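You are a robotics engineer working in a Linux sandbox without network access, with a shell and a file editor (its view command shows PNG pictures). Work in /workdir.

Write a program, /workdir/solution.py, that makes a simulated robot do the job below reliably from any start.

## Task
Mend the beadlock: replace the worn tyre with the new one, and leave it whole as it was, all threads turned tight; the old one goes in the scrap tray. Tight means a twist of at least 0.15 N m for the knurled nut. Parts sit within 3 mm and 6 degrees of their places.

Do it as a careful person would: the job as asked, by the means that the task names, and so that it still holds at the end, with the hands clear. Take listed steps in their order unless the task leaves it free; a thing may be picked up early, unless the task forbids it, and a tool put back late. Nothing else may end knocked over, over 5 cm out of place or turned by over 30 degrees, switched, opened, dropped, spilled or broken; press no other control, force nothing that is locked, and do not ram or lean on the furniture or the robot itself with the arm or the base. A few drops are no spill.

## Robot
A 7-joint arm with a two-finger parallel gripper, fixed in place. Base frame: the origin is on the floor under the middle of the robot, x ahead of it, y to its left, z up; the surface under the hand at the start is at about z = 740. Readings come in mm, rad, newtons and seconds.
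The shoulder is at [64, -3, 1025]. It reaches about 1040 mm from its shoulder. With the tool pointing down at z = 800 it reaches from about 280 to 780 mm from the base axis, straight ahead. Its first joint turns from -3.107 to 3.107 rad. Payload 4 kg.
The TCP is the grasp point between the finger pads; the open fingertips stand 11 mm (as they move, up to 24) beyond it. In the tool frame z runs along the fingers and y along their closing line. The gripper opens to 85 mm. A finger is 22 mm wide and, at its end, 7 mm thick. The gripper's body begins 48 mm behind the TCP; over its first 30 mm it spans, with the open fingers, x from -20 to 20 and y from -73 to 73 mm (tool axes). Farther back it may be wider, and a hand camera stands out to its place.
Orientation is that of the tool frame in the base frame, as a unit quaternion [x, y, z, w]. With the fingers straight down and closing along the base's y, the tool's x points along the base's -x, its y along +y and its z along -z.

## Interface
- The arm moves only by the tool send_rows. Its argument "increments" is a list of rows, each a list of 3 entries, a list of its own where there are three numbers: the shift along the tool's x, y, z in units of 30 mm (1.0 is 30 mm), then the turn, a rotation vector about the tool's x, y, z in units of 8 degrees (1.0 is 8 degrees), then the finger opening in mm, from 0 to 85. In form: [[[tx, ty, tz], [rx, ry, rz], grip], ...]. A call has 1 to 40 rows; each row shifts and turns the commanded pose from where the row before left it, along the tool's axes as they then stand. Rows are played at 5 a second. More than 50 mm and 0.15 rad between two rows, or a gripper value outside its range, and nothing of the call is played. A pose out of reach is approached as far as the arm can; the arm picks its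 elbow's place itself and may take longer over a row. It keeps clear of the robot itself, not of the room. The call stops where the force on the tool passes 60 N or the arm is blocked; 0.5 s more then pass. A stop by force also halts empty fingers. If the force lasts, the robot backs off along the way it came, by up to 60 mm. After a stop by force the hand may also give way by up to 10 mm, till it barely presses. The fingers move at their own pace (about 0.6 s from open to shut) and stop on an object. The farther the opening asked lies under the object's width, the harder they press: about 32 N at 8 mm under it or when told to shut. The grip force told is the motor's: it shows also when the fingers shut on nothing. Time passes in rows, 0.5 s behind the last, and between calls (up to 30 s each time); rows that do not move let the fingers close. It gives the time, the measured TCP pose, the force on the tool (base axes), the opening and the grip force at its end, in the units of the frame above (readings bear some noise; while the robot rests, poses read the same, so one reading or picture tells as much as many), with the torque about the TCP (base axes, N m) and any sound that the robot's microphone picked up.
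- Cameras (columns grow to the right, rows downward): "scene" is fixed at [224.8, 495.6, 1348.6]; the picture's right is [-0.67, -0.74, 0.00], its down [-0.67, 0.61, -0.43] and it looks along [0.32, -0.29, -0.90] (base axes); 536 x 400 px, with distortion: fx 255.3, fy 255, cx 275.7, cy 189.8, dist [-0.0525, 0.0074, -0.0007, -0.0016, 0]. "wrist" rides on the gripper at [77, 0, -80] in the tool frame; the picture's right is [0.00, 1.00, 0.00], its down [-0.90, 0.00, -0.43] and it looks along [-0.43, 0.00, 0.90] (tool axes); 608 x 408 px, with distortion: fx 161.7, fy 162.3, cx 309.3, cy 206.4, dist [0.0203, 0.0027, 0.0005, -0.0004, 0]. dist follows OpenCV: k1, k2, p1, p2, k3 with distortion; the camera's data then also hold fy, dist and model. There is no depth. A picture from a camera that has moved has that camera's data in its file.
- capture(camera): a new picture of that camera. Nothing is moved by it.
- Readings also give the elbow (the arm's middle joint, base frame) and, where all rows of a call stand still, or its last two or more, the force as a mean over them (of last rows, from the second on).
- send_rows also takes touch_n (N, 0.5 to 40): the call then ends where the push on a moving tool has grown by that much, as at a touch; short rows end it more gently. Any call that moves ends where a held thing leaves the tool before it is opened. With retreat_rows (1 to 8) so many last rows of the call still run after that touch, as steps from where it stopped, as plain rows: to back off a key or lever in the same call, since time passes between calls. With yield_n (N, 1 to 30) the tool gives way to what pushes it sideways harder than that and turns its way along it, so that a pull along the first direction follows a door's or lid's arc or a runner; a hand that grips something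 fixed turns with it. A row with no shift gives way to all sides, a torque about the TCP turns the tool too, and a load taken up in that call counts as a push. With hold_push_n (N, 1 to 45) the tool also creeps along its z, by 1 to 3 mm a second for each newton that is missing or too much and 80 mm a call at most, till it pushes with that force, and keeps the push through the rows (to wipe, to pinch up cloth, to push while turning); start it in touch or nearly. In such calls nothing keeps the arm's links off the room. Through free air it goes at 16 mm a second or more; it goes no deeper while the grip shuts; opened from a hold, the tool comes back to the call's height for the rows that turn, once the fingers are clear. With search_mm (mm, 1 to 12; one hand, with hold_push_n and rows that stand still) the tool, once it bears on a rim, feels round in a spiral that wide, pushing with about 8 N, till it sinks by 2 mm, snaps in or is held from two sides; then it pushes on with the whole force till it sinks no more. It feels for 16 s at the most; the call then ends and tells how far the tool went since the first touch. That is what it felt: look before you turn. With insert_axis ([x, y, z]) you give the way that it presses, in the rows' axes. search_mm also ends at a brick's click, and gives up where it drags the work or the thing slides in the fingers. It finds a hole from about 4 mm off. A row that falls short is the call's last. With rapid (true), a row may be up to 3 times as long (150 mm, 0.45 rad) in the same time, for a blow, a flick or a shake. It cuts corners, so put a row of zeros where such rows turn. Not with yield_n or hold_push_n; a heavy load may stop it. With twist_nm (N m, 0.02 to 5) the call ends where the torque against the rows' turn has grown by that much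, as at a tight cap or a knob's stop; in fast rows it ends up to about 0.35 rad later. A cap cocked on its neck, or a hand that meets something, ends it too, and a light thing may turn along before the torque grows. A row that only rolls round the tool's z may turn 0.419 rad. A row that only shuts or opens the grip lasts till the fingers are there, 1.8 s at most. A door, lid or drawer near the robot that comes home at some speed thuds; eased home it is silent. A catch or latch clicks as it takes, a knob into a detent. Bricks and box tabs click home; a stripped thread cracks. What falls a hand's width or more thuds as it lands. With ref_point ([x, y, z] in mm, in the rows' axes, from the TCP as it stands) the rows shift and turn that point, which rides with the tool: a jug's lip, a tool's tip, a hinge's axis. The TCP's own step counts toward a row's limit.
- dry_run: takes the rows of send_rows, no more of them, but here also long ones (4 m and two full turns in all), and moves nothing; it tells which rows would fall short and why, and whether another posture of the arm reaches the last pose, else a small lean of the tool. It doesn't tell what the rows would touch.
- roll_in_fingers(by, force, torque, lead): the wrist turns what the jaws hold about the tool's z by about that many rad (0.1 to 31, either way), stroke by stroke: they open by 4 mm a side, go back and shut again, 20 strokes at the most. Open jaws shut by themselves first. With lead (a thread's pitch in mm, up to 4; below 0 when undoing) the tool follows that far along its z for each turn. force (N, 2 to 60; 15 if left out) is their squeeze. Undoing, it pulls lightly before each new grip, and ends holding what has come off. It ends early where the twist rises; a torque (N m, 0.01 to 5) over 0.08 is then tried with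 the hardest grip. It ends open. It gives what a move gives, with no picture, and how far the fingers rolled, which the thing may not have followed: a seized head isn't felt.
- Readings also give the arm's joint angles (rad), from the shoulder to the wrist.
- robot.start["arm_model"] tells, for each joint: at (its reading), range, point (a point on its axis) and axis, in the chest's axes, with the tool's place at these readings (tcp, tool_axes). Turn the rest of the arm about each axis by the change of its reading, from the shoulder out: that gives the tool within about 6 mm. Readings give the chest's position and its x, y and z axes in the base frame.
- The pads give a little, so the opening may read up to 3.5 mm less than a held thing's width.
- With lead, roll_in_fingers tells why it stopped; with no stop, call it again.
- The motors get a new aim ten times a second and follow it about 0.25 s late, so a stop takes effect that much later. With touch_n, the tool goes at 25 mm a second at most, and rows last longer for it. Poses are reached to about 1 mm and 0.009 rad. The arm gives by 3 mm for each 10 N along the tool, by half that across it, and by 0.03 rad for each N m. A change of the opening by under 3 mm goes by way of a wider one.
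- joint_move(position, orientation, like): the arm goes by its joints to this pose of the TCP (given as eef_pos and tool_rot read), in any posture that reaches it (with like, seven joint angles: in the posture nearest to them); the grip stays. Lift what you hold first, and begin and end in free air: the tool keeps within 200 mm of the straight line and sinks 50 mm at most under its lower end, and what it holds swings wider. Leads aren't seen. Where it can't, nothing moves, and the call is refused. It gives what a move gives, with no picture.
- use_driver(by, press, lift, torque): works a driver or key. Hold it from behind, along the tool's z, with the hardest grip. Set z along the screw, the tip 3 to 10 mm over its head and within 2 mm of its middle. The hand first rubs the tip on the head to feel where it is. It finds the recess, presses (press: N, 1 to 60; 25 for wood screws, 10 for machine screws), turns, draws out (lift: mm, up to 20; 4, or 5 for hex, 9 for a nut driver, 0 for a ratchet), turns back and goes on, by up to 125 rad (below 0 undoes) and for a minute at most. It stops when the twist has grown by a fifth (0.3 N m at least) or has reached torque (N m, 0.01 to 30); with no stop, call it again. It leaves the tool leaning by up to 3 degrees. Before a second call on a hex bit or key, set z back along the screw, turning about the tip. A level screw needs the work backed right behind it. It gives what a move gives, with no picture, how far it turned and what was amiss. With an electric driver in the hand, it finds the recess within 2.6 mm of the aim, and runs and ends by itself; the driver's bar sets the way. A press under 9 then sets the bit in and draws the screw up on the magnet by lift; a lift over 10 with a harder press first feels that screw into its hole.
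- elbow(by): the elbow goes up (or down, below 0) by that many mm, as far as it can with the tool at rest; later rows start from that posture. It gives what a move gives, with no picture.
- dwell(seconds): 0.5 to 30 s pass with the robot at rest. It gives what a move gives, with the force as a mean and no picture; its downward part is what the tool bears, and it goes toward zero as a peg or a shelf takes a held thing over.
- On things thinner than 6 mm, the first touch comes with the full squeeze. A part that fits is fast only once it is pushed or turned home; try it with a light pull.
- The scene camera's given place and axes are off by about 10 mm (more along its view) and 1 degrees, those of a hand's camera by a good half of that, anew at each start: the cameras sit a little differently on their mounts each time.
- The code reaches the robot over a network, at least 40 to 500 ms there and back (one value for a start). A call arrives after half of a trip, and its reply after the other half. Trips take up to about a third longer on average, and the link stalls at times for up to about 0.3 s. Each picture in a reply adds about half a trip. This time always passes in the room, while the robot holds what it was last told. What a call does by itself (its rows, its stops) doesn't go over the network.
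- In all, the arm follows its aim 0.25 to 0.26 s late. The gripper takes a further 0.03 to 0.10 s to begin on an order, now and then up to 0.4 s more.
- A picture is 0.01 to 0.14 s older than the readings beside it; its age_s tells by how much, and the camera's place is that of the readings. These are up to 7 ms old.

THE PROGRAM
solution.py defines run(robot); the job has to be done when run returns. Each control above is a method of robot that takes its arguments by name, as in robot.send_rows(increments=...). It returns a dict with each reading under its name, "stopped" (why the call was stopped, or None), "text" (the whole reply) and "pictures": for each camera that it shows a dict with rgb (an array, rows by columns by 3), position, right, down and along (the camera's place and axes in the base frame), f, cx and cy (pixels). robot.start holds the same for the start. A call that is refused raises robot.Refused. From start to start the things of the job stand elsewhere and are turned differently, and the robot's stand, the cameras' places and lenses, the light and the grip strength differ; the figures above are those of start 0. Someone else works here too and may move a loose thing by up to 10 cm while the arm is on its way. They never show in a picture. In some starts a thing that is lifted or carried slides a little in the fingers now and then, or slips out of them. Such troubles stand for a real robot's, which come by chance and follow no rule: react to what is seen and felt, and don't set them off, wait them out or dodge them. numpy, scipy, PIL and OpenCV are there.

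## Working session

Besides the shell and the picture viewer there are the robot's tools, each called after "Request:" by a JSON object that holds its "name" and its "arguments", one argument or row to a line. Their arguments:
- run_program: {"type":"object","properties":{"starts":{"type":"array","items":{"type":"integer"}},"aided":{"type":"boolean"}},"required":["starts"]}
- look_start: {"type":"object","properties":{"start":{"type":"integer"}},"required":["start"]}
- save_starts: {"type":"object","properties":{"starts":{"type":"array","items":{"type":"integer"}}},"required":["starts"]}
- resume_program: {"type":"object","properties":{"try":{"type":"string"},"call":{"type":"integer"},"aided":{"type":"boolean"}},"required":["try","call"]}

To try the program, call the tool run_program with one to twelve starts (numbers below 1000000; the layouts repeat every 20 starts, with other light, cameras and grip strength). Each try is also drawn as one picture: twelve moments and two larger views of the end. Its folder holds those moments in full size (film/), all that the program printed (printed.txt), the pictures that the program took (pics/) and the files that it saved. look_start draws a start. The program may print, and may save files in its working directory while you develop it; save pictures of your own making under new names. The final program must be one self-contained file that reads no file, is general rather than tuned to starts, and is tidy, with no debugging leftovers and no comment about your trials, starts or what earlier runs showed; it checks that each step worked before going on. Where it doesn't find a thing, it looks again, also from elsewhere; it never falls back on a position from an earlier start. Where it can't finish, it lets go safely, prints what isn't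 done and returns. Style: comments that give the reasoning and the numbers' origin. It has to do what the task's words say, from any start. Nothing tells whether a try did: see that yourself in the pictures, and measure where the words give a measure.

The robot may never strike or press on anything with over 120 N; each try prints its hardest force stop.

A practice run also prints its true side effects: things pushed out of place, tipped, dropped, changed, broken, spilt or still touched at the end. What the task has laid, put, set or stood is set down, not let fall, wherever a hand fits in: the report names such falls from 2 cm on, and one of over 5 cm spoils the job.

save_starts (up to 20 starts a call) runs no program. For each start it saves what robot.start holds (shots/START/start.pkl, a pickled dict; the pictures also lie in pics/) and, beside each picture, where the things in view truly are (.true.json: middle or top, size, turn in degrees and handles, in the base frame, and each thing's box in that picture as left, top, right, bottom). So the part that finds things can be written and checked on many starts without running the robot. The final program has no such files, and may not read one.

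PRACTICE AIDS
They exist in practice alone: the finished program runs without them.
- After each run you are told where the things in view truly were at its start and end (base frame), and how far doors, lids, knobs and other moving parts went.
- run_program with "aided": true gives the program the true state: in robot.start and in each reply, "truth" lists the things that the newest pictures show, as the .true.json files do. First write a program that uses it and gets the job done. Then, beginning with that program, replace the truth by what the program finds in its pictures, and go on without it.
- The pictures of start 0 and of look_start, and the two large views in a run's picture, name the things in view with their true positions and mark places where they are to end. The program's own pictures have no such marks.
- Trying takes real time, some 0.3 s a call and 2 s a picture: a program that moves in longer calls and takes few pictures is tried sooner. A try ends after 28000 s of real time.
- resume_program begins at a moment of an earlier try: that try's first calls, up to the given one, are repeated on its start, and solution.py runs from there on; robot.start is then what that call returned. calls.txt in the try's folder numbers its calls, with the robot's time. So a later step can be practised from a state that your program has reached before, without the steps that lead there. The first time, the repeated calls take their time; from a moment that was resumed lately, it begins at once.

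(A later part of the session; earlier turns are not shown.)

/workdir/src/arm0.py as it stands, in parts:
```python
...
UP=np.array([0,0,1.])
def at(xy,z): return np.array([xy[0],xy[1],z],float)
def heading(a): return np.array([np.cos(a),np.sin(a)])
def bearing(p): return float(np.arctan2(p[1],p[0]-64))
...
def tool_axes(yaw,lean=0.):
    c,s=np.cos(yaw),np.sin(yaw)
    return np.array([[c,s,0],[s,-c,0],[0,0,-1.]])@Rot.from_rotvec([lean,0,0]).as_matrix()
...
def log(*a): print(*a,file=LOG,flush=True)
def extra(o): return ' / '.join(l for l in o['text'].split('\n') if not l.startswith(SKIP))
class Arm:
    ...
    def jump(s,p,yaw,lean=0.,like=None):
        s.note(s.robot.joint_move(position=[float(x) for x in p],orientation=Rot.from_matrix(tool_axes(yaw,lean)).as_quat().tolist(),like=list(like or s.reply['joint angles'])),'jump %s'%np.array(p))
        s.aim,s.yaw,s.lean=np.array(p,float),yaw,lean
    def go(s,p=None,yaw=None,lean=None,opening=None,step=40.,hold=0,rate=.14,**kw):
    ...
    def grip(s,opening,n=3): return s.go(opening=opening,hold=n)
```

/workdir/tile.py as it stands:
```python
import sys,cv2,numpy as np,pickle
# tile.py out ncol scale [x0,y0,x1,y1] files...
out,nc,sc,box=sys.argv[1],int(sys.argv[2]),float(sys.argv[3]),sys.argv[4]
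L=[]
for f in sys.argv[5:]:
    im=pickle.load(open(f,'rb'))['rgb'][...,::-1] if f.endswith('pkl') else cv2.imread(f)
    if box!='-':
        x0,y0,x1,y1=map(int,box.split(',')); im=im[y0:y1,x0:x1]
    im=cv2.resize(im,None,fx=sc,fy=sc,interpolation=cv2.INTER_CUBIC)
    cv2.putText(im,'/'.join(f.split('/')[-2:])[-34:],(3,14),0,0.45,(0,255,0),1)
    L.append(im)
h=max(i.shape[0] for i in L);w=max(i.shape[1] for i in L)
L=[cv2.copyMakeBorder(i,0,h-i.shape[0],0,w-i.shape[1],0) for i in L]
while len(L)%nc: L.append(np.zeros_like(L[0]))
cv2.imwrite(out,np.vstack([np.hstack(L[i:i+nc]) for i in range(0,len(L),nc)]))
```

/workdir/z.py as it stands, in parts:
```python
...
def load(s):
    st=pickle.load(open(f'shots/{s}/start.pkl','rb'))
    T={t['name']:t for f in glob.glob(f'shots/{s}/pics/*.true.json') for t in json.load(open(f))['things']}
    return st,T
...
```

```bash
cd /workdir && cut -c1-250 runs/018_start0/log.txt | sed 's/; the commanded pose now lies.*//; s/the force on the tool changed by as much as was asked/TOUCH/' | sed -n '14,62p' | grep -v SNAP; grep -h "PULL\|SCREWED\|INSERTED\|TYRE" runs/018_start0/log.txt runs/018_start13/log.txt
```

```text
13 18.1 go [330.  517.  861.5] y-0.47 g40 -> [330.1 518.3 862.6] F [-0.4 -0.2  0.1] Tz 0.02 w 40.1 
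14 20.1 go [330.  517.  861.5] y-0.47 g0 -> [329.8 517.2 862.7] F [-1.17 -2.16  0.84] Tz 0.02 w 16.6 
15 21.7 go [330.  517.  877.5] y-0.47 g0 -> [331.  518.2 877.9] F [-0.3 -0.4  0.4] Tz -0.03 w 16.6 heard: pop
16 22.7 go [330. 517. 900.] y-0.47 g0 -> [330.2 517.7 899.9] F [-0.1 -0.7 -0.2] Tz 0.01 w 16.6 
17 24.5 go [235. 392. 900.] y-0.47 g0 -> [232.5 390.8 903.1] F [-0.1 -0.5 -0.1] Tz 0.0 w 16.6 
19 26.8 go [235.  392.  777.5] y-0.47 g0 -> [234.  392.  779.9] F [-0.2 -0.4 -0.7] Tz 0.0 w 16.6 
20 29.3 go [235.  392.  759.5] y-0.47 g0 -> [234.9 392.4 766.5] F [-0.4 -0.2  0.6] Tz -0.02 w 16.6 stopped in row 9: TOUCH
21 30.9 go [235.  392.  766.5] y-0.47 g40 -> [234.9 392.6 766.5] F [-0.05 -0.04  0.03] Tz 0.02 w 40.5 
22 32.4 go [235. 392. 880.] y-0.47 g40 -> [235.5 393.4 880.4] F [ 0.2  0.1 -0.2] Tz -0.03 w 40.5 
23 33.5 jump [235. 392. 880.] -> [235.5 391.7 879.7] F [0.2 0.1 0.5] Tz -0.03 w 40.5 
25 35.0 go [235. 392. 900.] y-0.47 g40 -> [234.7 391.3 901.2] F [-0.4 -0.2  0.2] Tz -0.01 w 40.5 
26 37.7 go [330. 517. 900.] y-1.60 g44 -> [328.5 516.  899.7] F [0.  0.3 0. ] Tz 0.0 w 44.1 
28 39.8 go [330. 517. 849.] y-1.60 g44 -> [330.  515.9 849. ] F [0.7 0.7 0. ] Tz 0.0 w 44.1 
29 41.4 go [330. 517. 849.] y-1.60 g0 -> [330.1 515.7 848.5] F [0.22 0.03 0.11] Tz 0.02 w 29.7 
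30 42.8 go [330. 517. 849.] y-1.52 g0 -> [330.1 515.8 848.5] F [-1.06 -2.77  1.13] Tz -0.14 w 29.7 
31 44.2 go [330. 517. 849.] y-1.44 g0 -> [330.2 515.8 848.6] F [-1.2  -3.05  0.43] Tz -0.11 w 29.7 
32 45.6 go [330. 517. 849.] y-1.36 g0 -> [330.3 515.7 848.5] F [-0.87 -3.19  0.01] Tz -0.1 w 29.7 
33 47.0 go [330. 517. 849.] y-1.28 g0 -> [330.4 515.8 848.5] F [-0.92 -3.06 -0.27] Tz -0.09 w 29.7 
34 52.6 go [330.   517.   849.86] y3.80 g0 -> [329.2 516.1 849.4] F [-2.94 -2.51 -2.5 ] Tz 0.02 w 29.7 
35 54.4 go [330.   517.   852.36] y3.80 g0 -> [329.3 516.1 849.4] F [-2.91 -1.53 -5.81] Tz 0.01 w 29.7 
   PULL 0 5.08 -3.3099999999999996 -2.5
36 55.4 go [330.   517.   849.86] y3.80 g0 -> [329.3 516.1 849.4] F [-1.1 -3.2 -1.8] Tz 0.03 w 29.7 
37 57.2 go [330.   517.   849.86] y3.80 g44 -> [329.4 516.1 849.4] F [-0.34 -0.19 -0.2 ] Tz 0.02 w 44.0 
38 62.5 go [330.   517.   849.86] y-1.60 g44 -> [329.9 517.1 850.4] F [ 0.2  0.5 -0.4] Tz 0.03 w 44.0 
39 64.1 go [330.   517.   849.86] y-1.60 g0 -> [330.2 517.1 850.2] F [0.14 0.01 0.04] Tz -0.01 w 29.0 
40 70.0 go [330.   517.   850.72] y3.80 g0 -> [330.4 517.  851.1] F [-1.04 -0.42 -3.53] Tz 0.06 w 29.0 
41 71.8 go [330.   517.   853.22] y3.80 g0 -> [330.5 516.9 851.1] F [ 1.34  2.21 -7.29] Tz -0.02 w 29.0 
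   PULL 1 10.48 -3.7600000000000002 -3.53
42 72.8 go [330.   517.   850.72] y3.80 g0 -> [330.5 516.9 851.1] F [ 0.1  0.9 -4.2] Tz 0.0 w 29.0 
43 74.2 go [330.   517.   850.72] y3.80 g44 -> [329.9 516.9 852.5] F [ 0.32 -0.05 -0.39] Tz -0.02 w 44.4 
44 79.5 go [330.   517.   850.72] y-1.60 g44 -> [330.1 517.1 851.8] F [ 0.5  0.2 -0.1] Tz -0.02 w 44.4 
45 81.1 go [330.   517.   850.72] y-1.60 g0 -> [330.2 517.  851.4] F [-0.01 -0.1   0.1 ] Tz -0.02 w 29.6 
46 87.1 go [330.   517.   851.58] y3.80 g0 -> [330.4 516.9 852.2] F [ 0.03 -0.12 -2.87] Tz 0.03 w 29.6 
47 89.0 go [330.   517.   854.08] y3.80 g0 -> [330.4 516.9 852.3] F [-0.27  0.63 -7.53] Tz 0.02 w 29.6 
   PULL 2 15.88 -4.66 -2.87
48 90.0 go [330.   517.   851.58] y3.80 g0 -> [330.4 516.9 852.3] F [ 0.1 -0.3 -4.8] Tz 0.03 w 29.6 
49 91.8 go [330.   517.   851.58] y3.80 g44 -> [330.2 517.1 852.4] F [ 0.2  -0.31  0.04] Tz 0.03 w 44.5 
50 97.2 go [330.   517.   851.58] y-1.60 g44 -> [329.2 516.4 852.9] F [-0.4 -0.6  0. ] Tz 0.0 w 44.5 
51 98.8 go [330.   517.   851.58] y-1.60 g0 -> [330.3 517.  853. ] F [1.66 0.57 0.14] Tz 0.01 w 30.0 
52 104.8 go [330.   517.   852.44] y3.80 g0 -> [330.2 516.9 854.4] F [ 1.15  1.7  -0.44] Tz 0.02 w 30.0 
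53 106.7 go [330.   517.   854.94] y3.80 g0 -> [330.2 517.  854.4] F [ 0.12  0.93 -4.51] Tz 0.04 w 30.0 
   PULL 3 21.28 -4.069999999999999 -0.44
54 107.7 go [330.   517.   852.44] y3.80 g0 -> [330.2 517.  854.4] F [-1.2  0.3 -4.4] Tz 0.03 w 30.0 
55 109.1 go [330.   517.   852.44] y3.80 g44 -> [330.2 517.  854.5] F [-0.04 -0.27 -0.91] Tz 0.01 w 43.9 
56 114.6 go [330.   517.   852.44] y-1.60 g44 -> [329.4 517.8 854.7] F [ 0.2  0.3 -0.3] Tz 0.02 w 43.9 
57 116.3 go [330.   517.   852.44] y-1.60 g0 -> [330.  517.7 854.5] F [ 1.37  1.37 -0.14] Tz 0.01 w 29.7 
   PULL 0 5.08 -3.3099999999999996 -2.5
   PULL 1 10.48 -3.7600000000000002 -3.53
   PULL 2 15.88 -4.66 -2.87
   PULL 3 21.28 -4.069999999999999 -0.44
   PULL 4 26.68 -4.73 -1.67
   PULL 5 32.08 -3.75 -2.3
   PULL 6 37.48 -0.36 0.26
   TYRE 0.6000000000000227
   TYRE 0.2999999999999545
   INSERTED outer rim 0.0
   INSERTED brass hub weight 0.39999999999997726
   INSERTED knurled nut 0.599999999999909
   SCREWED 39.25697818613824 -0.12
   INSERTED hub cap 0.7999999999999545
   PULL 0 5.08 -4.88 0.29
   PULL 1 10.48 -3.9400000000000004 -0.92
   PULL 2 15.88 -3.2800000000000002 -2.95
   PULL 3 21.28 -6.6000000000000005 -0.97
   PULL 4 26.68 -6.970000000000001 -2.16
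   PULL 5 32.08 -4.54 0.04
   PULL 6 37.48 -0.12000000000000001 0.02
   TYRE 1.2999999999999545
   TYRE -0.2999999999999545
   INSERTED outer rim -0.8999999999999773
   INSERTED brass hub weight 0.1999999999999318
   INSERTED knurled nut -2.5
   SCREWED 39.20623783344027 -0.06
   INSERTED hub cap -0.2999999999999545
```

```bash
cd /workdir && cat > lg.sh <<'E'
#!/bin/bash
# lg.sh dir pattern after
sed 's/; the commanded pose now lies.*//; s/the force on the tool changed by as much as was asked/TOUCH/; s/; the commanded pose is now the measured one//' runs/$1/log.txt | grep -A${3:-10} -m1 -- "$2" | sed 's/  */ /g; s/\.0,/,/g; s/\.0]/]/g' | cut -c1-${4:-210}
E
chmod +x lg.sh; for s in 0 13 3 7 8; do echo == $s; ./lg.sh 018_start$s "SNAP find_wor" 7 | grep -v SNAP; done
```

```text
== 0
114 222.7 go [304.85 468.01 846.49] y-0.47 g48 -> [307.7 466.9 845.9] F [ 0.4 -0.7 0.5] Tz -0.02 w 48.9 
115 225.2 go [309.57 477.22 807.85] y-0.47 g48 -> [308.9 476.9 808.3] F [ 0.1 -0.4 1.2] Tz 0.0 w 48.4 
116 226.4 go [310.68 479.37 808.5 ] y-0.47 g38 -> [310.2 479.2 809.1] F [-1. -1.2 1. ] Tz 0.05 w 37.6 
117 228.0 go [310.68 479.37 808.5 ] y-0.47 g0 -> [310.4 479.4 809.1] F [-0.28 -0.35 0.1 ] Tz 0.02 w 31.6 
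118 229.8 go [310.68 479.37 833.5 ] y-0.47 g0 -> [310.6 479.6 833.3] F [ 0.7 0.7 -0.8] Tz -0.01 w 31.6 
119 231.1 go [310.68 479.37 900. ] y-0.47 g0 -> [310.6 478. 899.7] F [ 0.6 0.3 -0.6] Tz -0.03 w 31.3 
== 13
114 202.3 go [302.78 419.13 846.49] y-0.52 g48 -> [304.6 415.5 848.4] F [ 0.4 -0.2 0.2] Tz 0.04 w 48.3 
115 204.6 go [307.9 428.13 807.85] y-0.52 g48 -> [307.8 427.5 808.4] F [-0.5 0.9 -0.3] Tz -0.04 w 48.3 
116 205.6 go [309.09 430.23 808.5 ] y-0.52 g38 -> [308.2 429.6 808.5] F [ 0.5 -0.6 0.1] Tz -0.01 w 38.1 
117 207.0 go [309.09 430.23 808.5 ] y-0.52 g0 -> [308.1 429.7 809.3] F [ 0. -0.03 -0.23] Tz 0.02 w 31.0 
118 208.7 go [309.09 430.23 833.5 ] y-0.52 g0 -> [309.3 430.2 833.3] F [-0.6 0. -1.7] Tz 0.02 w 31.0 
119 209.7 go [309.09 430.23 900. ] y-0.52 g0 -> [308.8 431. 899.3] F [-0.6 0.4 -0.2] Tz -0.01 w 31.0 
== 3
114 210.1 go [ 376.74 -292.43 846.49] y-2.32 g48 -> [ 377. -292. 846.9] F [-0.1 -0.9 -0.6] Tz -0.06 w 48.4 
115 212.3 go [ 384.31 -299.49 807.85] y-2.32 g48 -> [ 383.6 -299.7 808.4] F [-0.2 -0.1 1.7] Tz -0.04 w 48.4 
116 213.5 go [ 386.08 -301.14 808.5 ] y-2.32 g38 -> [ 385.8 -300.9 808.9] F [-1.2 3.2 0.7] Tz 0.05 w 38.2 
117 214.9 go [ 386.08 -301.14 808.5 ] y-2.32 g0 -> [ 385.5 -301.1 808.9] F [-0.55 0.47 0.12] Tz 0.0 w 32.1 
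118 216.6 go [ 386.08 -301.14 833.5 ] y-2.32 g0 -> [ 386. -301.1 833.5] F [-0.5 0.6 -0.7] Tz 0.02 w 31.7 
119 217.7 go [ 386.08 -301.14 900. ] y-2.32 g0 -> [ 386. -301.2 900.9] F [-0.4 0.3 -1.1] Tz 0.0 w 31.7 
== 7
114 223.3 go [306.65 517.13 846.49] y-0.44 g48 -> [307.2 516.6 847.7] F [-0.4 0. -0.2] Tz 0.01 w 48.1 
115 225.6 go [311.04 526.5 807.85] y-0.44 g48 -> [311.6 526.5 808.6] F [ 0.6 0.4 -0.4] Tz -0.01 w 48.1 
116 226.8 go [312.06 528.69 808.5 ] y-0.44 g38 -> [312.4 529.5 809.8] F [-0.4 -1.7 2. ] Tz 0.0 w 37.6 
117 228.3 go [312.06 528.69 808.5 ] y-0.44 g0 -> [312.2 529.4 809. ] F [-0.37 -1.14 0.48] Tz -0.02 w 31.2 
118 230.2 go [312.06 528.69 833.5 ] y-0.44 g0 -> [311.2 529.1 833.4] F [ 0.1 -0.3 -1.4] Tz -0.01 w 31.2 
119 231.3 go [312.06 528.69 900. ] y-0.44 g0 -> [311. 528.1 900.1] F [-0.5 -0.1 -1.7] Tz 0.02 w 31.2 
== 8
114 223.2 go [ 379.49 -339.68 846.49] y-2.39 g48 -> [ 379. -340.6 846.5] F [ 0.2 -0.2 -0.7] Tz 0.01 w 47.7 
115 225.5 go [ 386.54 -347.26 807.85] y-2.39 g48 -> [ 386.1 -347.4 808.4] F [0. 0.3 0.4] Tz 0.01 w 47.7 
116 226.7 go [ 388.19 -349.03 808.5 ] y-2.39 g38 -> [ 387.5 -348.6 808.4] F [0.3 0. 0.8] Tz 0.03 w 37.8 
117 228.2 go [ 388.19 -349.03 808.5 ] y-2.39 g0 -> [ 387.7 -349.3 808.4] F [-0.45 0.25 0.19] Tz -0.01 w 31.7 
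118 230.0 go [ 388.19 -349.03 833.5 ] y-2.39 g0 -> [ 388.8 -349.2 833.3] F [-1.1 0.8 -2.3] Tz 0.0 w 31.7 
119 231.2 go [ 388.19 -349.03 900. ] y-2.39 g0 -> [ 388.3 -348.2 899.8] F [ 0.6 0.4 -2.2] Tz 0.01 w 31.7 
```

```bash
cd /workdir && cat > tt.py <<'E'
import pickle,glob,sys,numpy as np
# tt.py pattern names...
for f in sorted(glob.glob(sys.argv[1])):
    p=pickle.load(open(f,'rb'))
    print(f[5:],p['p'].round(1),p['w'],[(t['name'][:5],t.get('centre',t.get('top')),t['yaw'],t.get('tilt')) for t in p['truth'] if any(k in t['name'] for k in sys.argv[2:])])
E
python3 tt.py 'runs/018_*/p*_wor.pkl' inner worn | sed 's/\.0//g'; python3 tile.py v/t.png 4 1.6 190,100,430,330 $(for s in 0 13 3 7 8 2; do ls runs/018_start$s/p*_wor.pkl; done)
```

```text
018_start0/p14_find_wor.pkl [305.6 462.1 900.3] 48.9 [('inner', [330, 517, 772], 0, 0), ('worn ', [330, 517, 785], 0, 0)]
018_start0/p15_hold_wor.pkl [310.6 478.  899.7] 31.3 [('inner', [331, 517, 772], 3, 0), ('worn ', [331, 515, 877], 0, 1)]
018_start13/p14_find_wor.pkl [299.9 414.7 900.6] 48.3 [('inner', [330, 467, 772], 0, 0), ('worn ', [330, 467, 785], 0, 0)]
018_start13/p15_hold_wor.pkl [308.8 431.  899.3] 31 [('inner', [330, 467, 772], 1, 0), ('worn ', [331, 468, 876], 1, 2)]
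018_start2/p14_find_wor.pkl [211.9 510.3 901. ] 47.9 [('inner', [230, 567, 772], 0, 0), ('worn ', [230, 567, 785], 0, 0)]
018_start2/p15_hold_wor.pkl [218.4 525.9 900.4] 30.9 [('inner', [230, 567, 772], 0, 0), ('worn ', [231, 567, 880], 0, 5)]
018_start3/p14_find_wor.pkl [ 372.7 -287.7  900.4] 48.4 [('inner', [417, -330, 772], -90, 0), ('worn ', [417, -330, 785], -90, 0)]
018_start3/p15_hold_wor.pkl [ 386.  -301.2  900.9] 31.7 [('inner', [418, -331, 865], -91, 2), ('worn ', [418, -330, 877], -91, 2)]
018_start7/p14_find_wor.pkl [306.2 512.4 900. ] 48.1 [('inner', [330, 567, 772], 0, 0), ('worn ', [330, 567, 785], 0, 0)]
018_start7/p15_hold_wor.pkl [311.  528.1 900.1] 31.2 [('inner', [329, 566, 864], 1, 0), ('worn ', [329, 566, 877], 1, 1)]
018_start8/p14_find_wor.pkl [ 376.3 -335.5  900. ] 47.7 [('inner', [417, -380, 772], -90, 0), ('worn ', [417, -380, 785], -90, 0)]
018_start8/p15_hold_wor.pkl [ 388.3 -348.2  899.8] 31.7 [('inner', [418, -379, 864], -90, 2), ('worn ', [418, -379, 877], -90, 2)]
```

View /workdir/v/t.png

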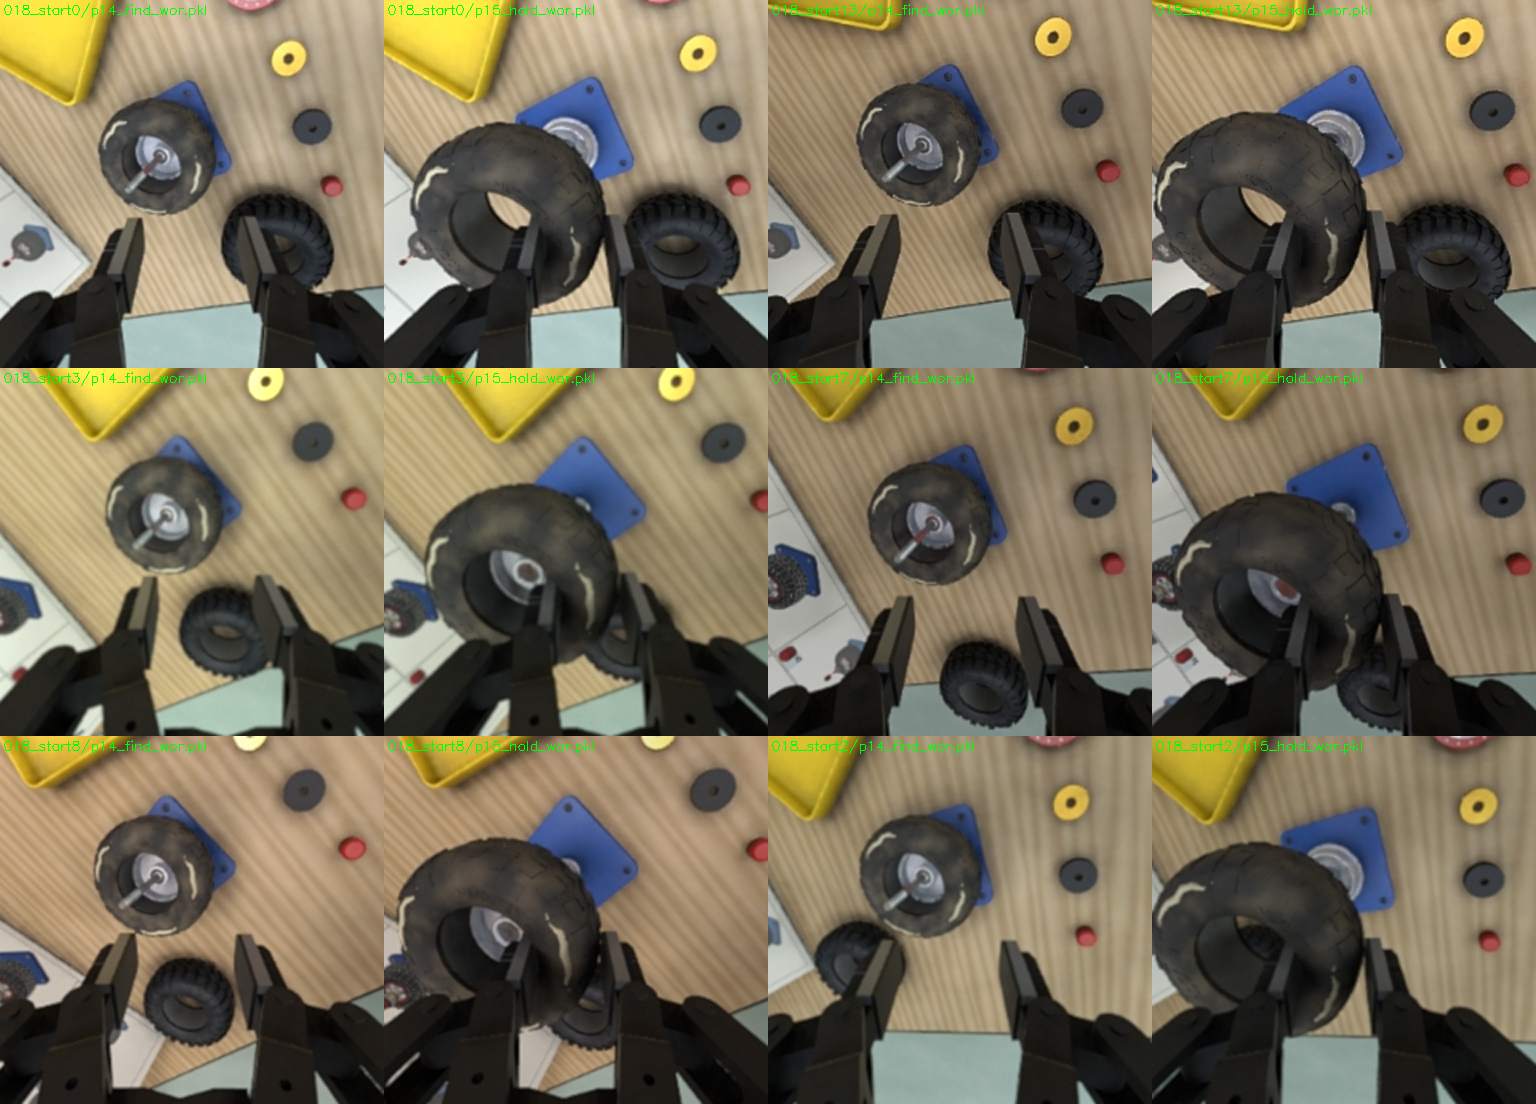

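```bash
cd /workdir && cp e1.py skel.py && sed -n '112,122p' runs/018_start3/calls.txt && cat > e1.py <<'E'
LEAN=np.radians(15)
def run(robot):
    a=Arm(robot); W=np.array([417,-330.]); az=bearing(W); yaw=az-1.57; a.yaw=yaw; a.opening=48
    def T(tag):
        o=robot.capture(camera='wrist'); print(tag,a.p,a.force,[(t['name'][:5],t['centre'],t['yaw'],t['tilt']) for t in o['truth'] if t['name'] in('inner rim','worn tyre')],extra(a.reply)[:60])
    out=heading(yaw-np.pi/2); R=tool_axes(yaw,LEAN); y,z=R[:,1],R[:,2]; o3=np.r_[out,0]; x3=R[:,0]
    p=at(W+out*42.3,808.5)
    def grasp():
        a.jump(p+y*2.5-z*70,yaw,LEAN); a.go(p+y*2.5,opening=48,step=12); a.go(p,opening=38,hold=1); a.grip(0,3)
    def back():
        a.go(p+UP*(a.aim[2]-p[2]),lean=LEAN); a.go(p-UP*2,step=3,touch_n=6); a.grip(40,2); a.go(a.aim+y*3,opening=48); a.go(a.aim-z*70,step=20); T('  back')
    grasp()
    for k in (2,4,7,12,25): a.go(p+UP*k,step=2,hold=4); T('plain %d'%k)
    back(); grasp()
    a.go(p+o3*4,hold=4); T('side')
    for k in (4,12,25): a.go(p+o3*4+UP*k,step=3,hold=4); T('side %d'%k)
    back(); grasp()
    a.go(p+UP*25,step=25,hold=3); T('fast')
    back()
E
cat src/arm0.py e1.py > solution.py
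```

```text
112 208.6 s send_rows
113 208.8 s capture
114 210.1 s send_rows
115 212.3 s send_rows
116 213.5 s send_rows
117 214.9 s send_rows
118 216.6 s send_rows
119 217.7 s send_rows
120 217.9 s capture
121 219.8 s send_rows
122 220.0 s capture
```

Request:
{"name": "resume_program", "arguments": {
  "try": "runs/018_start3",
  "call": 112,
  "aided": true
}}

```text
start 3: the program ran to its end; ended at 270 s after 48 calls; force stops 0; side effects: none; picture: runs/019_start3/film.png
truly, at the start (base frame, mm): inner rim middle [417.0, -330.0, 772.0], turned -90.0 degrees; new tyre middle [472.0, -186.0, 762.0], turned -95.0 degrees; outer rim middle [417.0, -330.0, 806.0], turned -90.0 degrees; brass hub weight middle [417.0, -330.0, 820.0], turned -90.0 degrees; knurled nut middle [417.0, -330.0, 830.0], turned -90.0 degrees; hub cap middle [417.0, -330.0, 842.0], turned -90.0 degrees; worn tyre middle [417.0, -330.0, 785.0], turned -90.0 degrees; scrap tray top [359.0, -487.0, 744.0], turned -96.0 degrees; red fuse middle [509.0, 179.0, 756.0], turned -90.0 degrees; narrow terminal plug middle [565.0, 183.0, 758.0], turned -90.0 degrees; relay middle [619.0, 187.0, 761.0], turned -90.0 degrees; fuse holder middle [567.0, 217.0, 747.0], turned -90.0 degrees; blue fuse middle [509.0, 255.0, 756.0], turned -90.0 degrees; wide terminal plug middle [565.0, 243.0, 758.0], turned -90.0 degrees; radio module middle [619.0, 245.0, 754.0], turned -90.0 degrees
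truly, at the end (base frame, mm): inner rim middle [417.0, -330.0, 772.0], turned -90.0 degrees; new tyre middle [472.0, -186.0, 762.0], turned -95.0 degrees; outer rim middle [284.0, -432.0, 766.0], turned -101.0 degrees; brass hub weight middle [293.0, -355.0, 743.0], turned -90.0 degrees; knurled nut middle [292.0, -295.0, 745.0], turned 31.0 degrees; hub cap middle [293.0, -235.0, 746.0], turned -90.0 degrees; worn tyre middle [418.0, -331.0, 785.0], turned -90.0 degrees; scrap tray top [359.0, -488.0, 744.0], turned -96.0 degrees; scrap tray middle [359.0, -488.0, 753.0], turned -96.0 degrees; leaflet middle [745.0, -390.0, 873.0], turned -100.0 degrees; green jerry can middle [467.0, -694.0, 764.0], turned -97.0 degrees
plain 2 [ 386.3 -301.   809.9] [ 0.46 -0.07 -1.07] [('inner', [417.0, -330.0, 773.0], -89.0, 2), ('worn ', [418.0, -330.0, 786.0], -90.0, 1)] 
plain 4 [ 386.3 -301.2  811.6] [-0.01  0.16 -0.97] [('inner', [417.0, -330.0, 772.0], -89.0, 0), ('worn ', [418.0, -330.0, 788.0], -90.0, 1)] 
plain 7 [ 385.9 -301.1  815.5] [-0.12  0.14 -0.96] [('inner', [417.0, -330.0, 772.0], -89.0, 0), ('worn ', [417.0, -330.0, 792.0], -90.0, 2)] 
plain 12 [ 386.6 -300.7  820.3] [ 0.01 -0.09 -0.91] [('inner', [417.0, -330.0, 772.0], -90.0, 0), ('worn ', [418.0, -330.0, 797.0], -90.0, 2)] 
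plain 25 [ 385.6 -300.7  833. ] [-0.15 -0.1  -1.  ] [('inner', [417.0, -330.0, 772.0], -90.0, 0), ('worn ', [417.0, -330.0, 810.0], -90.0, 2)] 
  back [ 370.4 -286.8  876.1] [0.  0.3 0.1] [('inner', [417.0, -330.0, 772.0], -89.0, 0), ('worn ', [418.0, -330.0, 785.0], -90.0, 0)] 
side [ 383.5 -298.8  808.5] [ 1.86 -1.9  -0.07] [('inner', [417.0, -330.0, 773.0], -92.0, 2), ('worn ', [415.0, -328.0, 788.0], -90.0, 7)] 
side 4 [ 383.  -298.8  811.8] [ 0.28 -0.07 -0.73] [('inner', [417.0, -330.0, 772.0], -91.0, 0), ('worn ', [415.0, -328.0, 791.0], -90.0, 7)] 
side 12 [ 383.1 -298.1  820.2] [-0.46  0.15 -0.79] [('inner', [417.0, -330.0, 772.0], -91.0, 0), ('worn ', [415.0, -328.0, 800.0], -90.0, 7)] 
side 25 [ 383.1 -298.9  833.5] [-0.24  0.38 -1.05] [('inner', [417.0, -330.0, 772.0], -91.0, 0), ('worn ', [415.0, -328.0, 813.0], -90.0, 7)] 
  back [ 370.8 -286.3  887.6] [0.9 0.3 0. ] [('inner', [417.0, -330.0, 772.0], -92.0, 0), ('worn ', [417.0, -330.0, 785.0], -90.0, 0)] 
fast [ 386.9 -300.6  833.1] [-0.18  0.15 -0.46] [('inner', [417.0, -330.0, 772.0], -90.0, 0), ('worn ', [419.0, -329.0, 810.0], -90.0, 2)] 
  back [ 370.2 -286.4  874.4] [-1.1  0.6 -0.1] [('inner', [417.0, -330.0, 772.0], -90.0, 0), ('worn ', [418.0, -331.0, 785.0], -90.0, 0)]
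```

```bash
cd /workdir && cat > pre.py <<'E'
LEAN=np.radians(15)
def setup(robot):
    global a,W,yaw,out,R,y,z,o3,x3,p,T,grasp,back
    a=Arm(robot); W=np.array([t['centre'] for t in robot.capture(camera='wrist')['truth'] if t['name']=='worn tyre'][0][:2]); az=bearing(W); yaw=az-1.57; a.yaw=yaw; a.opening=48
    def T(tag):
        o=robot.capture(camera='wrist'); print(tag,a.p,a.force,a.width,[(t['name'][:5],t['centre'],t['yaw'],t['tilt']) for t in o['truth'] if t['name'] in('inner rim','worn tyre')],extra(a.reply)[:60])
    out=heading(yaw-np.pi/2); R=tool_axes(yaw,LEAN); y,z=R[:,1],R[:,2]; o3=np.r_[out,0]; x3=R[:,0]
    p=at(W+out*42.3,808.5)
    a.aim=at(W+out*60,900); a.lean=LEAN
    def grasp(sq=0):
        a.go(p+y*2.5-z*40,opening=48); a.go(p+y*2.5,step=5,touch_n=8); a.go(p,opening=38,hold=1); a.grip(sq,3)
    def back():
        a.go(p+UP*(a.aim[2]-p[2]),lean=LEAN); a.go(p-UP*2,step=3,touch_n=6); a.grip(40,2); a.go(a.aim+y*3,opening=48); a.go(a.aim-z*70,step=20); T('  back')
E
cat > e1.py <<'E'
def run(robot):
    setup(robot)
    grasp(); T('gripped')
    a.go(p+UP*12,step=5,touch_n=12); a.grip(0,8); T('up')
    a.grip(0,8); T('wait')
    for k in (2,4,-2,-4,0): a.go(p+UP*12+x3*k,hold=4); T('x %d'%k)
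    back()
    for i in range(3):
        grasp(); a.go(p+UP*25,step=5,touch_n=12); a.grip(0,8); T('again'); back()
E
cat src/arm0.py pre.py e1.py > solution.py
```

```text
(no output)
```

Request:
{"name": "resume_program", "arguments": {
  "try": "runs/018_start3",
  "call": 112,
  "aided": true
}}

```text
start 3: the program ran to its end; ended at 290 s after 62 calls; force stops 0; side effects: none; picture: runs/020_start3/film.png
truly, at the start (base frame, mm): inner rim middle [417.0, -330.0, 772.0], turned -90.0 degrees; new tyre middle [472.0, -186.0, 762.0], turned -95.0 degrees; outer rim middle [417.0, -330.0, 806.0], turned -90.0 degrees; brass hub weight middle [417.0, -330.0, 820.0], turned -90.0 degrees; knurled nut middle [417.0, -330.0, 830.0], turned -90.0 degrees; hub cap middle [417.0, -330.0, 842.0], turned -90.0 degrees; worn tyre middle [417.0, -330.0, 785.0], turned -90.0 degrees; scrap tray top [359.0, -487.0, 744.0], turned -96.0 degrees; red fuse middle [509.0, 179.0, 756.0], turned -90.0 degrees; narrow terminal plug middle [565.0, 183.0, 758.0], turned -90.0 degrees; relay middle [619.0, 187.0, 761.0], turned -90.0 degrees; fuse holder middle [567.0, 217.0, 747.0], turned -90.0 degrees; blue fuse middle [509.0, 255.0, 756.0], turned -90.0 degrees; wide terminal plug middle [565.0, 243.0, 758.0], turned -90.0 degrees; radio module middle [619.0, 245.0, 754.0], turned -90.0 degrees
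truly, at the end (base frame, mm): inner rim middle [417.0, -330.0, 772.0], turned -91.0 degrees; new tyre middle [472.0, -186.0, 762.0], turned -95.0 degrees; outer rim middle [284.0, -432.0, 766.0], turned -101.0 degrees; brass hub weight middle [293.0, -355.0, 743.0], turned -90.0 degrees; knurled nut middle [292.0, -295.0, 745.0], turned 31.0 degrees; hub cap middle [293.0, -235.0, 746.0], turned -90.0 degrees; worn tyre middle [418.0, -331.0, 785.0], turned -90.0 degrees; scrap tray top [359.0, -488.0, 744.0], turned -96.0 degrees; scrap tray middle [359.0, -488.0, 753.0], turned -96.0 degrees; leaflet middle [745.0, -390.0, 873.0], turned -100.0 degrees; green jerry can middle [467.0, -694.0, 764.0], turned -97.0 degrees
gripped [ 385.6 -301.1  808.8] [-1.72  1.13  0.35] 31.9 [('inner', [417.0, -330.0, 773.0], -90.0, 1), ('worn ', [417.0, -330.0, 786.0], -90.0, 1)] 
up [ 385.5 -301.1  819.9] [-2.25  1.   -1.62] 31.4 [('inner', [417.0, -330.0, 784.0], -90.0, 1), ('worn ', [417.0, -330.0, 797.0], -90.0, 1)] 
wait [ 385.6 -301.1  820.3] [-2.43  1.32 -1.1 ] 31.4 [('inner', [417.0, -330.0, 784.0], -90.0, 0), ('worn ', [417.0, -330.0, 797.0], -90.0, 2)] 
x 2 [ 384.9 -302.2  819.7] [-0.42  1.27 -0.77] 31.4 [('inner', [417.0, -330.0, 783.0], -88.0, 0), ('worn ', [416.0, -331.0, 797.0], -90.0, 2)] 
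x 4 [ 384.5 -302.7  820.6] [ 0.88  2.69 -1.27] 31.4 [('inner', [417.0, -331.0, 782.0], -89.0, 4), ('worn ', [416.0, -331.0, 798.0], -90.0, 2)] 
x -2 [ 386.7 -300.3  820.4] [-1.51 -0.69 -0.91] 31.4 [('inner', [417.0, -330.0, 776.0], -92.0, 4), ('worn ', [418.0, -329.0, 798.0], -91.0, 2)] 
x -4 [ 387.2 -299.4  820.1] [-3.61 -2.4  -1.08] 31.4 [('inner', [417.0, -330.0, 776.0], -93.0, 4), ('worn ', [418.0, -329.0, 797.0], -91.0, 2)] 
x 0 [ 386.2 -300.7  820. ] [-0.12 -0.13 -1.08] 31.4 [('inner', [417.0, -330.0, 772.0], -91.0, 0), ('worn ', [417.0, -330.0, 798.0], -91.0, 2)] 
  back [ 370.3 -286.2  874.1] [ 1.1 -0.2 -1.1] 48.1 [('inner', [417.0, -330.0, 772.0], -91.0, 0), ('worn ', [418.0, -331.0, 785.0], -91.0, 0)] 
again [ 386.2 -301.1  833. ] [-0.03  0.03 -0.91] 31.5 [('inner', [417.0, -330.0, 772.0], -91.0, 0), ('worn ', [418.0, -330.0, 811.0], -91.0, 3)] 
  back [ 370.6 -286.5  874.3] [ 0.2 -1.   0.2] 48.3 [('inner', [417.0, -330.0, 772.0], -91.0, 0), ('worn ', [418.0, -331.0, 785.0], -91.0, 0)] 
again [ 386.3 -300.8  833.3] [ 0.14  0.15 -0.84] 31.4 [('inner', [417.0, -330.0, 772.0], -90.0, 0), ('worn ', [418.0, -330.0, 811.0], -91.0, 3)] 
  back [ 370.5 -286.7  872.9] [-0.3 -0.4  0. ] 47.7 [('inner', [417.0, -330.0, 772.0], -90.0, 0), ('worn ', [418.0, -330.0, 785.0], -90.0, 0)] 
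again [ 386.3 -301.3  833.1] [ 0.03 -0.15 -0.79] 31.2 [('inner', [417.0, -330.0, 772.0], -92.0, 0), ('worn ', [418.0, -330.0, 810.0], -91.0, 2)] 
  back [ 369.6 -286.5  875.5] [-1.1  0.7  0. ] 48.1 [('inner', [417.0, -330.0, 772.0], -91.0, 0), ('worn ', [418.0, -331.0, 785.0], -90.0, 0)]
```

```bash
cd /workdir && cat > e1.py <<'E'
def run(robot):
    setup(robot)
    grasp(); T('gripped')
    for k in range(1,7): a.go(p+UP*2.5*k+x3*3.5*(-1)**k,step=4,hold=2); T('zig %d'%k)
    a.go(p+UP*25,step=5); T('up')
    for i in range(3):
        a.go(p+UP*3,step=5); a.go(p-UP*8,step=2,touch_n=18); a.grip(0,3); T('pressed')
        back(); grasp(); T('gripped'); a.go(p+UP*12,step=5,touch_n=12); a.grip(0,3); T('again')
    back()
E
cat src/arm0.py pre.py e1.py > solution.py
```

```text
(no output)
```

Request:
{"name": "resume_program", "arguments": {
  "try": "runs/018_start3",
  "call": 112,
  "aided": true
}}

```text
start 3: the program ran to its end; ended at 293 s after 76 calls; force stops 0; side effects: none; picture: runs/021_start3/film.png
truly, at the start (base frame, mm): inner rim middle [417.0, -330.0, 772.0], turned -90.0 degrees; new tyre middle [472.0, -186.0, 762.0], turned -95.0 degrees; outer rim middle [417.0, -330.0, 806.0], turned -90.0 degrees; brass hub weight middle [417.0, -330.0, 820.0], turned -90.0 degrees; knurled nut middle [417.0, -330.0, 830.0], turned -90.0 degrees; hub cap middle [417.0, -330.0, 842.0], turned -90.0 degrees; worn tyre middle [417.0, -330.0, 785.0], turned -90.0 degrees; scrap tray top [359.0, -487.0, 744.0], turned -96.0 degrees; red fuse middle [509.0, 179.0, 756.0], turned -90.0 degrees; narrow terminal plug middle [565.0, 183.0, 758.0], turned -90.0 degrees; relay middle [619.0, 187.0, 761.0], turned -90.0 degrees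; fuse holder middle [567.0, 217.0, 747.0], turned -90.0 degrees; blue fuse middle [509.0, 255.0, 756.0], turned -90.0 degrees; wide terminal plug middle [565.0, 243.0, 758.0], turned -90.0 degrees; radio module middle [619.0, 245.0, 754.0], turned -90.0 degrees
truly, at the end (base frame, mm): inner rim middle [417.0, -330.0, 772.0], turned -90.0 degrees; new tyre middle [472.0, -186.0, 762.0], turned -95.0 degrees; outer rim middle [284.0, -432.0, 766.0], turned -101.0 degrees; brass hub weight middle [293.0, -355.0, 743.0], turned -90.0 degrees; knurled nut middle [292.0, -295.0, 745.0], turned 31.0 degrees; hub cap middle [293.0, -235.0, 746.0], turned -90.0 degrees; worn tyre middle [418.0, -330.0, 785.0], turned -91.0 degrees; scrap tray top [359.0, -488.0, 744.0], turned -96.0 degrees; scrap tray middle [359.0, -488.0, 753.0], turned -96.0 degrees; leaflet middle [745.0, -390.0, 873.0], turned -100.0 degrees; green jerry can middle [467.0, -694.0, 764.0], turned -97.0 degrees
 -330.0, 792.0], -91.0, 1)] 
zig 4 [ 385.4 -301.8  817.9] [ 1.73  2.82 -2.26] 31.9 [('inner', [417.0, -330.0, 781.0], -88.0, 1), ('worn ', [416.0, -331.0, 795.0], -90.0, 1)] 
zig 5 [ 388.5 -299.4  820.7] [-0.59  0.   -0.64] 31.4 [('inner', [417.0, -330.0, 772.0], -92.0, 0), ('worn ', [420.0, -329.0, 797.0], -91.0, 1)] 
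zig 6 [ 383.5 -303.9  823. ] [-0.09  0.25 -0.78] 31.4 [('inner', [417.0, -330.0, 772.0], -92.0, 0), ('worn ', [415.0, -333.0, 800.0], -91.0, 1)] 
up [ 385.7 -301.4  833.8] [-0.1  0.4 -0.8] 31.4 [('inner', [417.0, -330.0, 772.0], -92.0, 0), ('worn ', [417.0, -331.0, 810.0], -91.0, 2)] 
pressed [ 385.4 -300.8  807.2] [-1.9   1.78  1.29] 31.4 [('inner', [417.0, -330.0, 773.0], -93.0, 3), ('worn ', [417.0, -330.0, 786.0], -91.0, 4)] 
  back [ 370.7 -286.3  872.9] [0.9 0.2 0.5] 48.9 [('inner', [417.0, -330.0, 772.0], -93.0, 0), ('worn ', [417.0, -330.0, 785.0], -91.0, 0)] 
gripped [ 386.  -301.   807.6] [-0.9   0.36  0.32] 31.9 [('inner', [417.0, -330.0, 773.0], -93.0, 2), ('worn ', [417.0, -330.0, 786.0], -90.0, 3)] 
again [ 386.2 -300.7  819.8] [ 0.21 -0.18 -0.98] 30.9 [('inner', [417.0, -330.0, 772.0], -91.0, 0), ('worn ', [418.0, -330.0, 799.0], -90.0, 4)] 
pressed [ 384.9 -300.1  805.8] [-5.06  4.78 14.57] 30.4 [('inner', [417.0, -330.0, 773.0], -91.0, 5), ('worn ', [416.0, -329.0, 788.0], -91.0, 8)] 
  back [ 370.6 -287.9  873.7] [0.1 0.5 0.4] 48.8 [('inner', [417.0, -330.0, 772.0], -91.0, 0), ('worn ', [416.0, -329.0, 785.0], -91.0, 0)] 
gripped [ 385.6 -300.6  808. ] [-0.24  0.22 -0.14] 31.3 [('inner', [417.0, -330.0, 773.0], -91.0, 2), ('worn ', [417.0, -330.0, 787.0], -91.0, 4)] 
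again [ 385.8 -300.7  820.5] [ 0.33 -0.11 -0.66] 31.3 [('inner', [417.0, -330.0, 772.0], -90.0, 0), ('worn ', [417.0, -330.0, 799.0], -91.0, 5)] 
pressed [ 385.  -300.5  807.4] [-1.43  1.38  0.9 ] 31.0 [('inner', [417.0, -330.0, 773.0], -91.0, 3), ('worn ', [417.0, -330.0, 787.0], -91.0, 5)] 
  back [ 370.4 -286.8  873.4] [ 0.7 -0.2  0. ] 48.4 [('inner', [417.0, -330.0, 772.0], -90.0, 0), ('worn ', [418.0, -330.0, 785.0], -90.0, 0)] 
gripped [ 386.  -301.   808.4] [-0.35  0.31  0.44] 31.7 [('inner', [417.0, -330.0, 773.0], -90.0, 3), ('worn ', [418.0, -330.0, 786.0], -91.0, 3)] 
again [ 385.9 -300.5  819.9] [-0.06  0.09 -0.88] 31.2 [('inner', [417.0, -330.0, 772.0], -91.0, 0), ('worn ', [417.0, -329.0, 798.0], -91.0, 3)] 
  back [ 370.1 -286.   873.1] [0.4 0.3 0.1] 47.5 [('inner', [417.0, -330.0, 772.0], -90.0, 0), ('worn ', [418.0, -330.0, 785.0], -91.0, 0)]
```

```bash
cd /workdir && ./lg.sh 018_start3 "SNAP over_bra\|SNAP hold_out" 8 260; ./lg.sh 018_start3 "SNAP put_tray" 12 330| tail -11; ./lg.sh 018_start2 "SNAP find_new" 9 | grep -v SNAP;  tail -12 runs/018_start7/log.txt | cut -c1-200 | grep -v SNAP
```

```text
 SNAP hold_out [('new t', [472, -186, 762], -95, 0), ('outer', [292, -425, 876], -90, 0), ('brass', [293, -355, 743], -90, 0), ('knurl', [292, -295, 745], 31, 0), ('hub c', [293, -235, 746], -90, 0), ('worn ', [417, -330, 785], -90, 0), ('scrap', [359, -487, 7
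105 200.9 go [ 292. -425. 788.] y-2.32 g0 -> [ 292.2 -425.4 800.5] F [-1.8 5.8 26.2] Tz 0.03 w 20.3 
106 202.3 go [ 292. -425. 770.] y-2.32 g0 -> [ 292.4 -426. 800.8] F [-0.3 0.9 3.4] Tz -0.02 w 20.3 stopped in row 3: TOUCH
107 203.8 go [ 292. -425. 788.] y-2.32 g32 -> [ 291.7 -425.2 800.7] F [-0.43 0.1 3.53] Tz 0.02 w 32.3 
108 205.1 go [ 292. -425. 880.] y-2.32 g32 -> [ 292.8 -425.3 891.6] F [-0.7 0.2 0.6] Tz 0.01 w 32.3 
109 206.0 jump [ 292. -425. 880.] -> [ 291.6 -425. 879.8] F [-0.1 0.3 0.3] Tz -0.02 w 32.3 
 SNAP parked_out [('new t', [472, -186, 762], -95, 0), ('outer', [284, -432, 766], -101, 57), ('brass', [293, -355, 743], -90, 0), ('knurl', [292, -295, 745], 31, 0), ('hub c', [293, -235, 746], -90, 0), ('worn ', [417, -330, 785], -90, 0), ('scrap', [359, -48
111 207.2 go [ 292. -425. 900.] y-2.32 g32 -> [ 291.4 -425.6 900.5] F [-0.2 -0.8 0.2] Tz 0.02 w 32.3 
112 208.6 go [ 373.14 -289.06 900. ] y-2.32 g48 -> [ 372.7 -287.7 900.4] F [ 0. -0.2 -0.4] Tz 0.0 w 48.4 
 SNAP put_tray [('new t', [472, -186, 762], -95, 0), ('outer', [284, -431, 766], -100, 57), ('brass', [293, -355, 743], -90, 0), ('knurl', [292, -295, 745], 31, 0), ('hub c', [293, -235, 746], -90, 0), ('worn ', [360, -488, 766], -101, 0), ('scrap', [359, -489, 744], -96, None), ('scrap', [359, -489, 753], -96, 0)]
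131 234.1 go [ 428.38 -144.8 900. ] y-2.33 g48 -> [ 427.7 -144.7 901.1] F [ 0.1 0.5 -0.1] Tz -0.01 w 48.3 
 SNAP find_new [('new t', [472, -186, 762], -95, 0), ('outer', [284, -431, 766], -100, 57), ('knurl', [292, -295, 745], 31, 0), ('hub c', [293, -235, 746], -90, 0), ('worn ', [360, -488, 766], -101, 0), ('scrap', [359, -489, 744], -96, None), ('scrap', [359, -489, 753], -96, 0)]
133 235.6 go [ 431.97 -148.19 823.49] y-2.33 g48 -> [ 431.2 -148.3 822.8] F [ 0.4 -1. 0.6] Tz 0.05 w 48.3 
134 237.2 go [ 439.49 -155.29 784.85] y-2.33 g48 -> [ 434.3 -151.3 811.6] F [-0.4 0.9 2.2] Tz 0.02 w 48.3 stopped in row 5: TOUCH
 SNAP stop [('new t', [406, -182, 762], -94, 0), ('outer', [284, -431, 766], -100, 57), ('knurl', [292, -295, 745], 31, 0), ('hub c', [293, -235, 746], -90, 0), ('worn ', [360, -488, 766], -101, 0), ('scrap', [359, -489, 744], -96, None), ('scrap', [359, -489, 753], -96, 0)]
136 239.1 go [ 434.32 -150.4 811.44] y-2.33 g48 -> [ 434.2 -151.2 811.6] F [-0.06 -0.4 1.64] Tz 0.0 w 48.3 
 SNAP stop2 [('new t', [406, -182, 762], -94, 0), ('outer', [284, -431, 766], -100, 57), ('knurl', [292, -295, 745], 31, 0), ('hub c', [293, -235, 746], -90, 0), ('worn ', [360, -488, 766], -101, 0), ('scrap', [359, -489, 744], -96, None), ('scrap', [359, -489, 753], -96, 0)]
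 SNAP stopscene [('new t', [406, -182, 762], -94, 0), ('outer', [284, -431, 766], -100, 57), ('brass', [293, -355, 743], -90, 0), ('knurl', [292, -295, 745], 31, 0), ('hub c', [293, -235, 746], -90, 0), ('worn ', [360, -488, 766], -101, 0), ('scrap', [359, -489, 744], -96, None), ('scrap', [359, -489, 753], -96, 0)]
133 234.4 go [112.91 644. 823.49] y-0.43 g48 -> [111.7 643.3 824.2] F [ 0.6 -0.2 0.3] Tz -0.02 w 47.6 
134 236.7 go [117.25 653.4 784.85] y-0.43 g48 -> [117.4 652.7 784.2] F [ 0.4 0.1 -0.1] Tz 0.01 w 47.6 
135 237.8 go [118.27 655.6 785.5 ] y-0.43 g38 -> [118.9 655.9 785.3] F [0.4 0.2 0.3] Tz 0.01 w 37.5 
136 239.3 go [118.27 655.6 785.5 ] y-0.43 g0 -> [118.5 655.5 785.8] F [-0.43 -0.05 0.92] Tz 0.03 w 31.0 
137 240.9 go [118.27 655.6 810.5 ] y-0.43 g0 -> [118. 655.1 810.3] F [-0.3 -0.3 -1.3] Tz -0.01 w 30.7 
138 242.4 go [118.27 655.6 900. ] y-0.43 g0 -> [117.4 654.7 900.3] F [0.1 0.3 0.8] Tz 0.0 w 0.0 
140 243.4 go [218.15 526.39 900. ] y-0.28 g0 -> [118.4 653.8 899.2] F [ 0.7 0.2 -0.9] Tz 0.02 w 0.0 stopped in row 1: the held thing left the tool
165 298.8 go [355. 442. 880.] y-0.44 g60 -> [356.5 440.1 881. ] F [-0.1 -0.6  0.3] Tz -0.02 w 60.0 
166 299.8 go [355. 442. 880.] y-0.44 g60 -> [356.3 440.1 880.9] F [-0.14 -0.09  0.32] Tz -0.01 w 60.0 
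168 301.4 go [355.  442.  784.7] y-0.44 g42 -> [353.9 440.  781.9] F [ 0.4 -0.3 -0.5] Tz 0.03 w 42.2 
169 302.6 go [355.  442.  764.7] y-0.44 g42 -> [355.5 440.7 763.2] F [-0.2 -0.3 -0.5] Tz -0.02 w 42.2 
170 304.3 go [355.  442.  764.7] y-0.44 g0 -> [354.7 442.  763.9] F [0.13 0.39 1.34] Tz 0.0 w 24.6 
171 305.8 go [355. 442. 900.] y-0.44 g0 -> [354.  442.  899.6] F [-0.5  0.8 -0.6] Tz -0.01 w 0.0 heard: thud
172 306.7 go [330. 567. 900.] y-0.44 g0 -> [354.3 442.4 899.4] F [ 0.3  0.1 -0.3] Tz -0.04 w 0.0 stopped in row 1: the held thing left the tool; the commanded pose is now the measured one
174 308.8 go [354.3 442.4 899.4] y-0.44 g0 -> [354.5 442.2 899.5] F [ 0.07 -0.14  0.15] Tz 0.0 w 0.0 
```

```bash
cd /workdir && ls runs/018_start13/*.pkl | xargs -n1 basename | tr '\n' ' '; python3 tile.py v/t.png 3 0.85 - runs/018_start13/p{00_cal0,02_cal2,03_cal3,05_hold_hub,16_over_tray,17_low_tray,19_find_new,21_over_wheel,23_put_wheel,24_find_out,27_find_bra,33_find_hub}.pkl
```

```text
p00_cal0.pkl p01_cal1.pkl p02_cal2.pkl p03_cal3.pkl p04_cal4.pkl p05_hold_hub.pkl p06_parked_hub.pkl p07_nut.pkl p08_hold_knu.pkl p09_parked_knu.pkl p10_hold_bra.pkl p11_parked_bra.pkl p12_hold_out.pkl p13_parked_out.pkl p14_find_wor.pkl p15_hold_wor.pkl p16_over_tray.pkl p17_low_tray.pkl p18_put_tray.pkl p19_find_new.pkl p20_hold_new.pkl p21_over_wheel.pkl p22_low_wheel.pkl p23_put_wheel.pkl p24_find_out.pkl p25_over_out.pkl p26_on_out.pkl p27_find_bra.pkl p28_over_bra.pkl p29_on_bra.pkl p30_find_knu.pkl p31_over_knu.pkl p32_on_knu.pkl p33_find_hub.pkl p34_over_hub.pkl p35_on_hub.pkl p36_end.pkl 
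```

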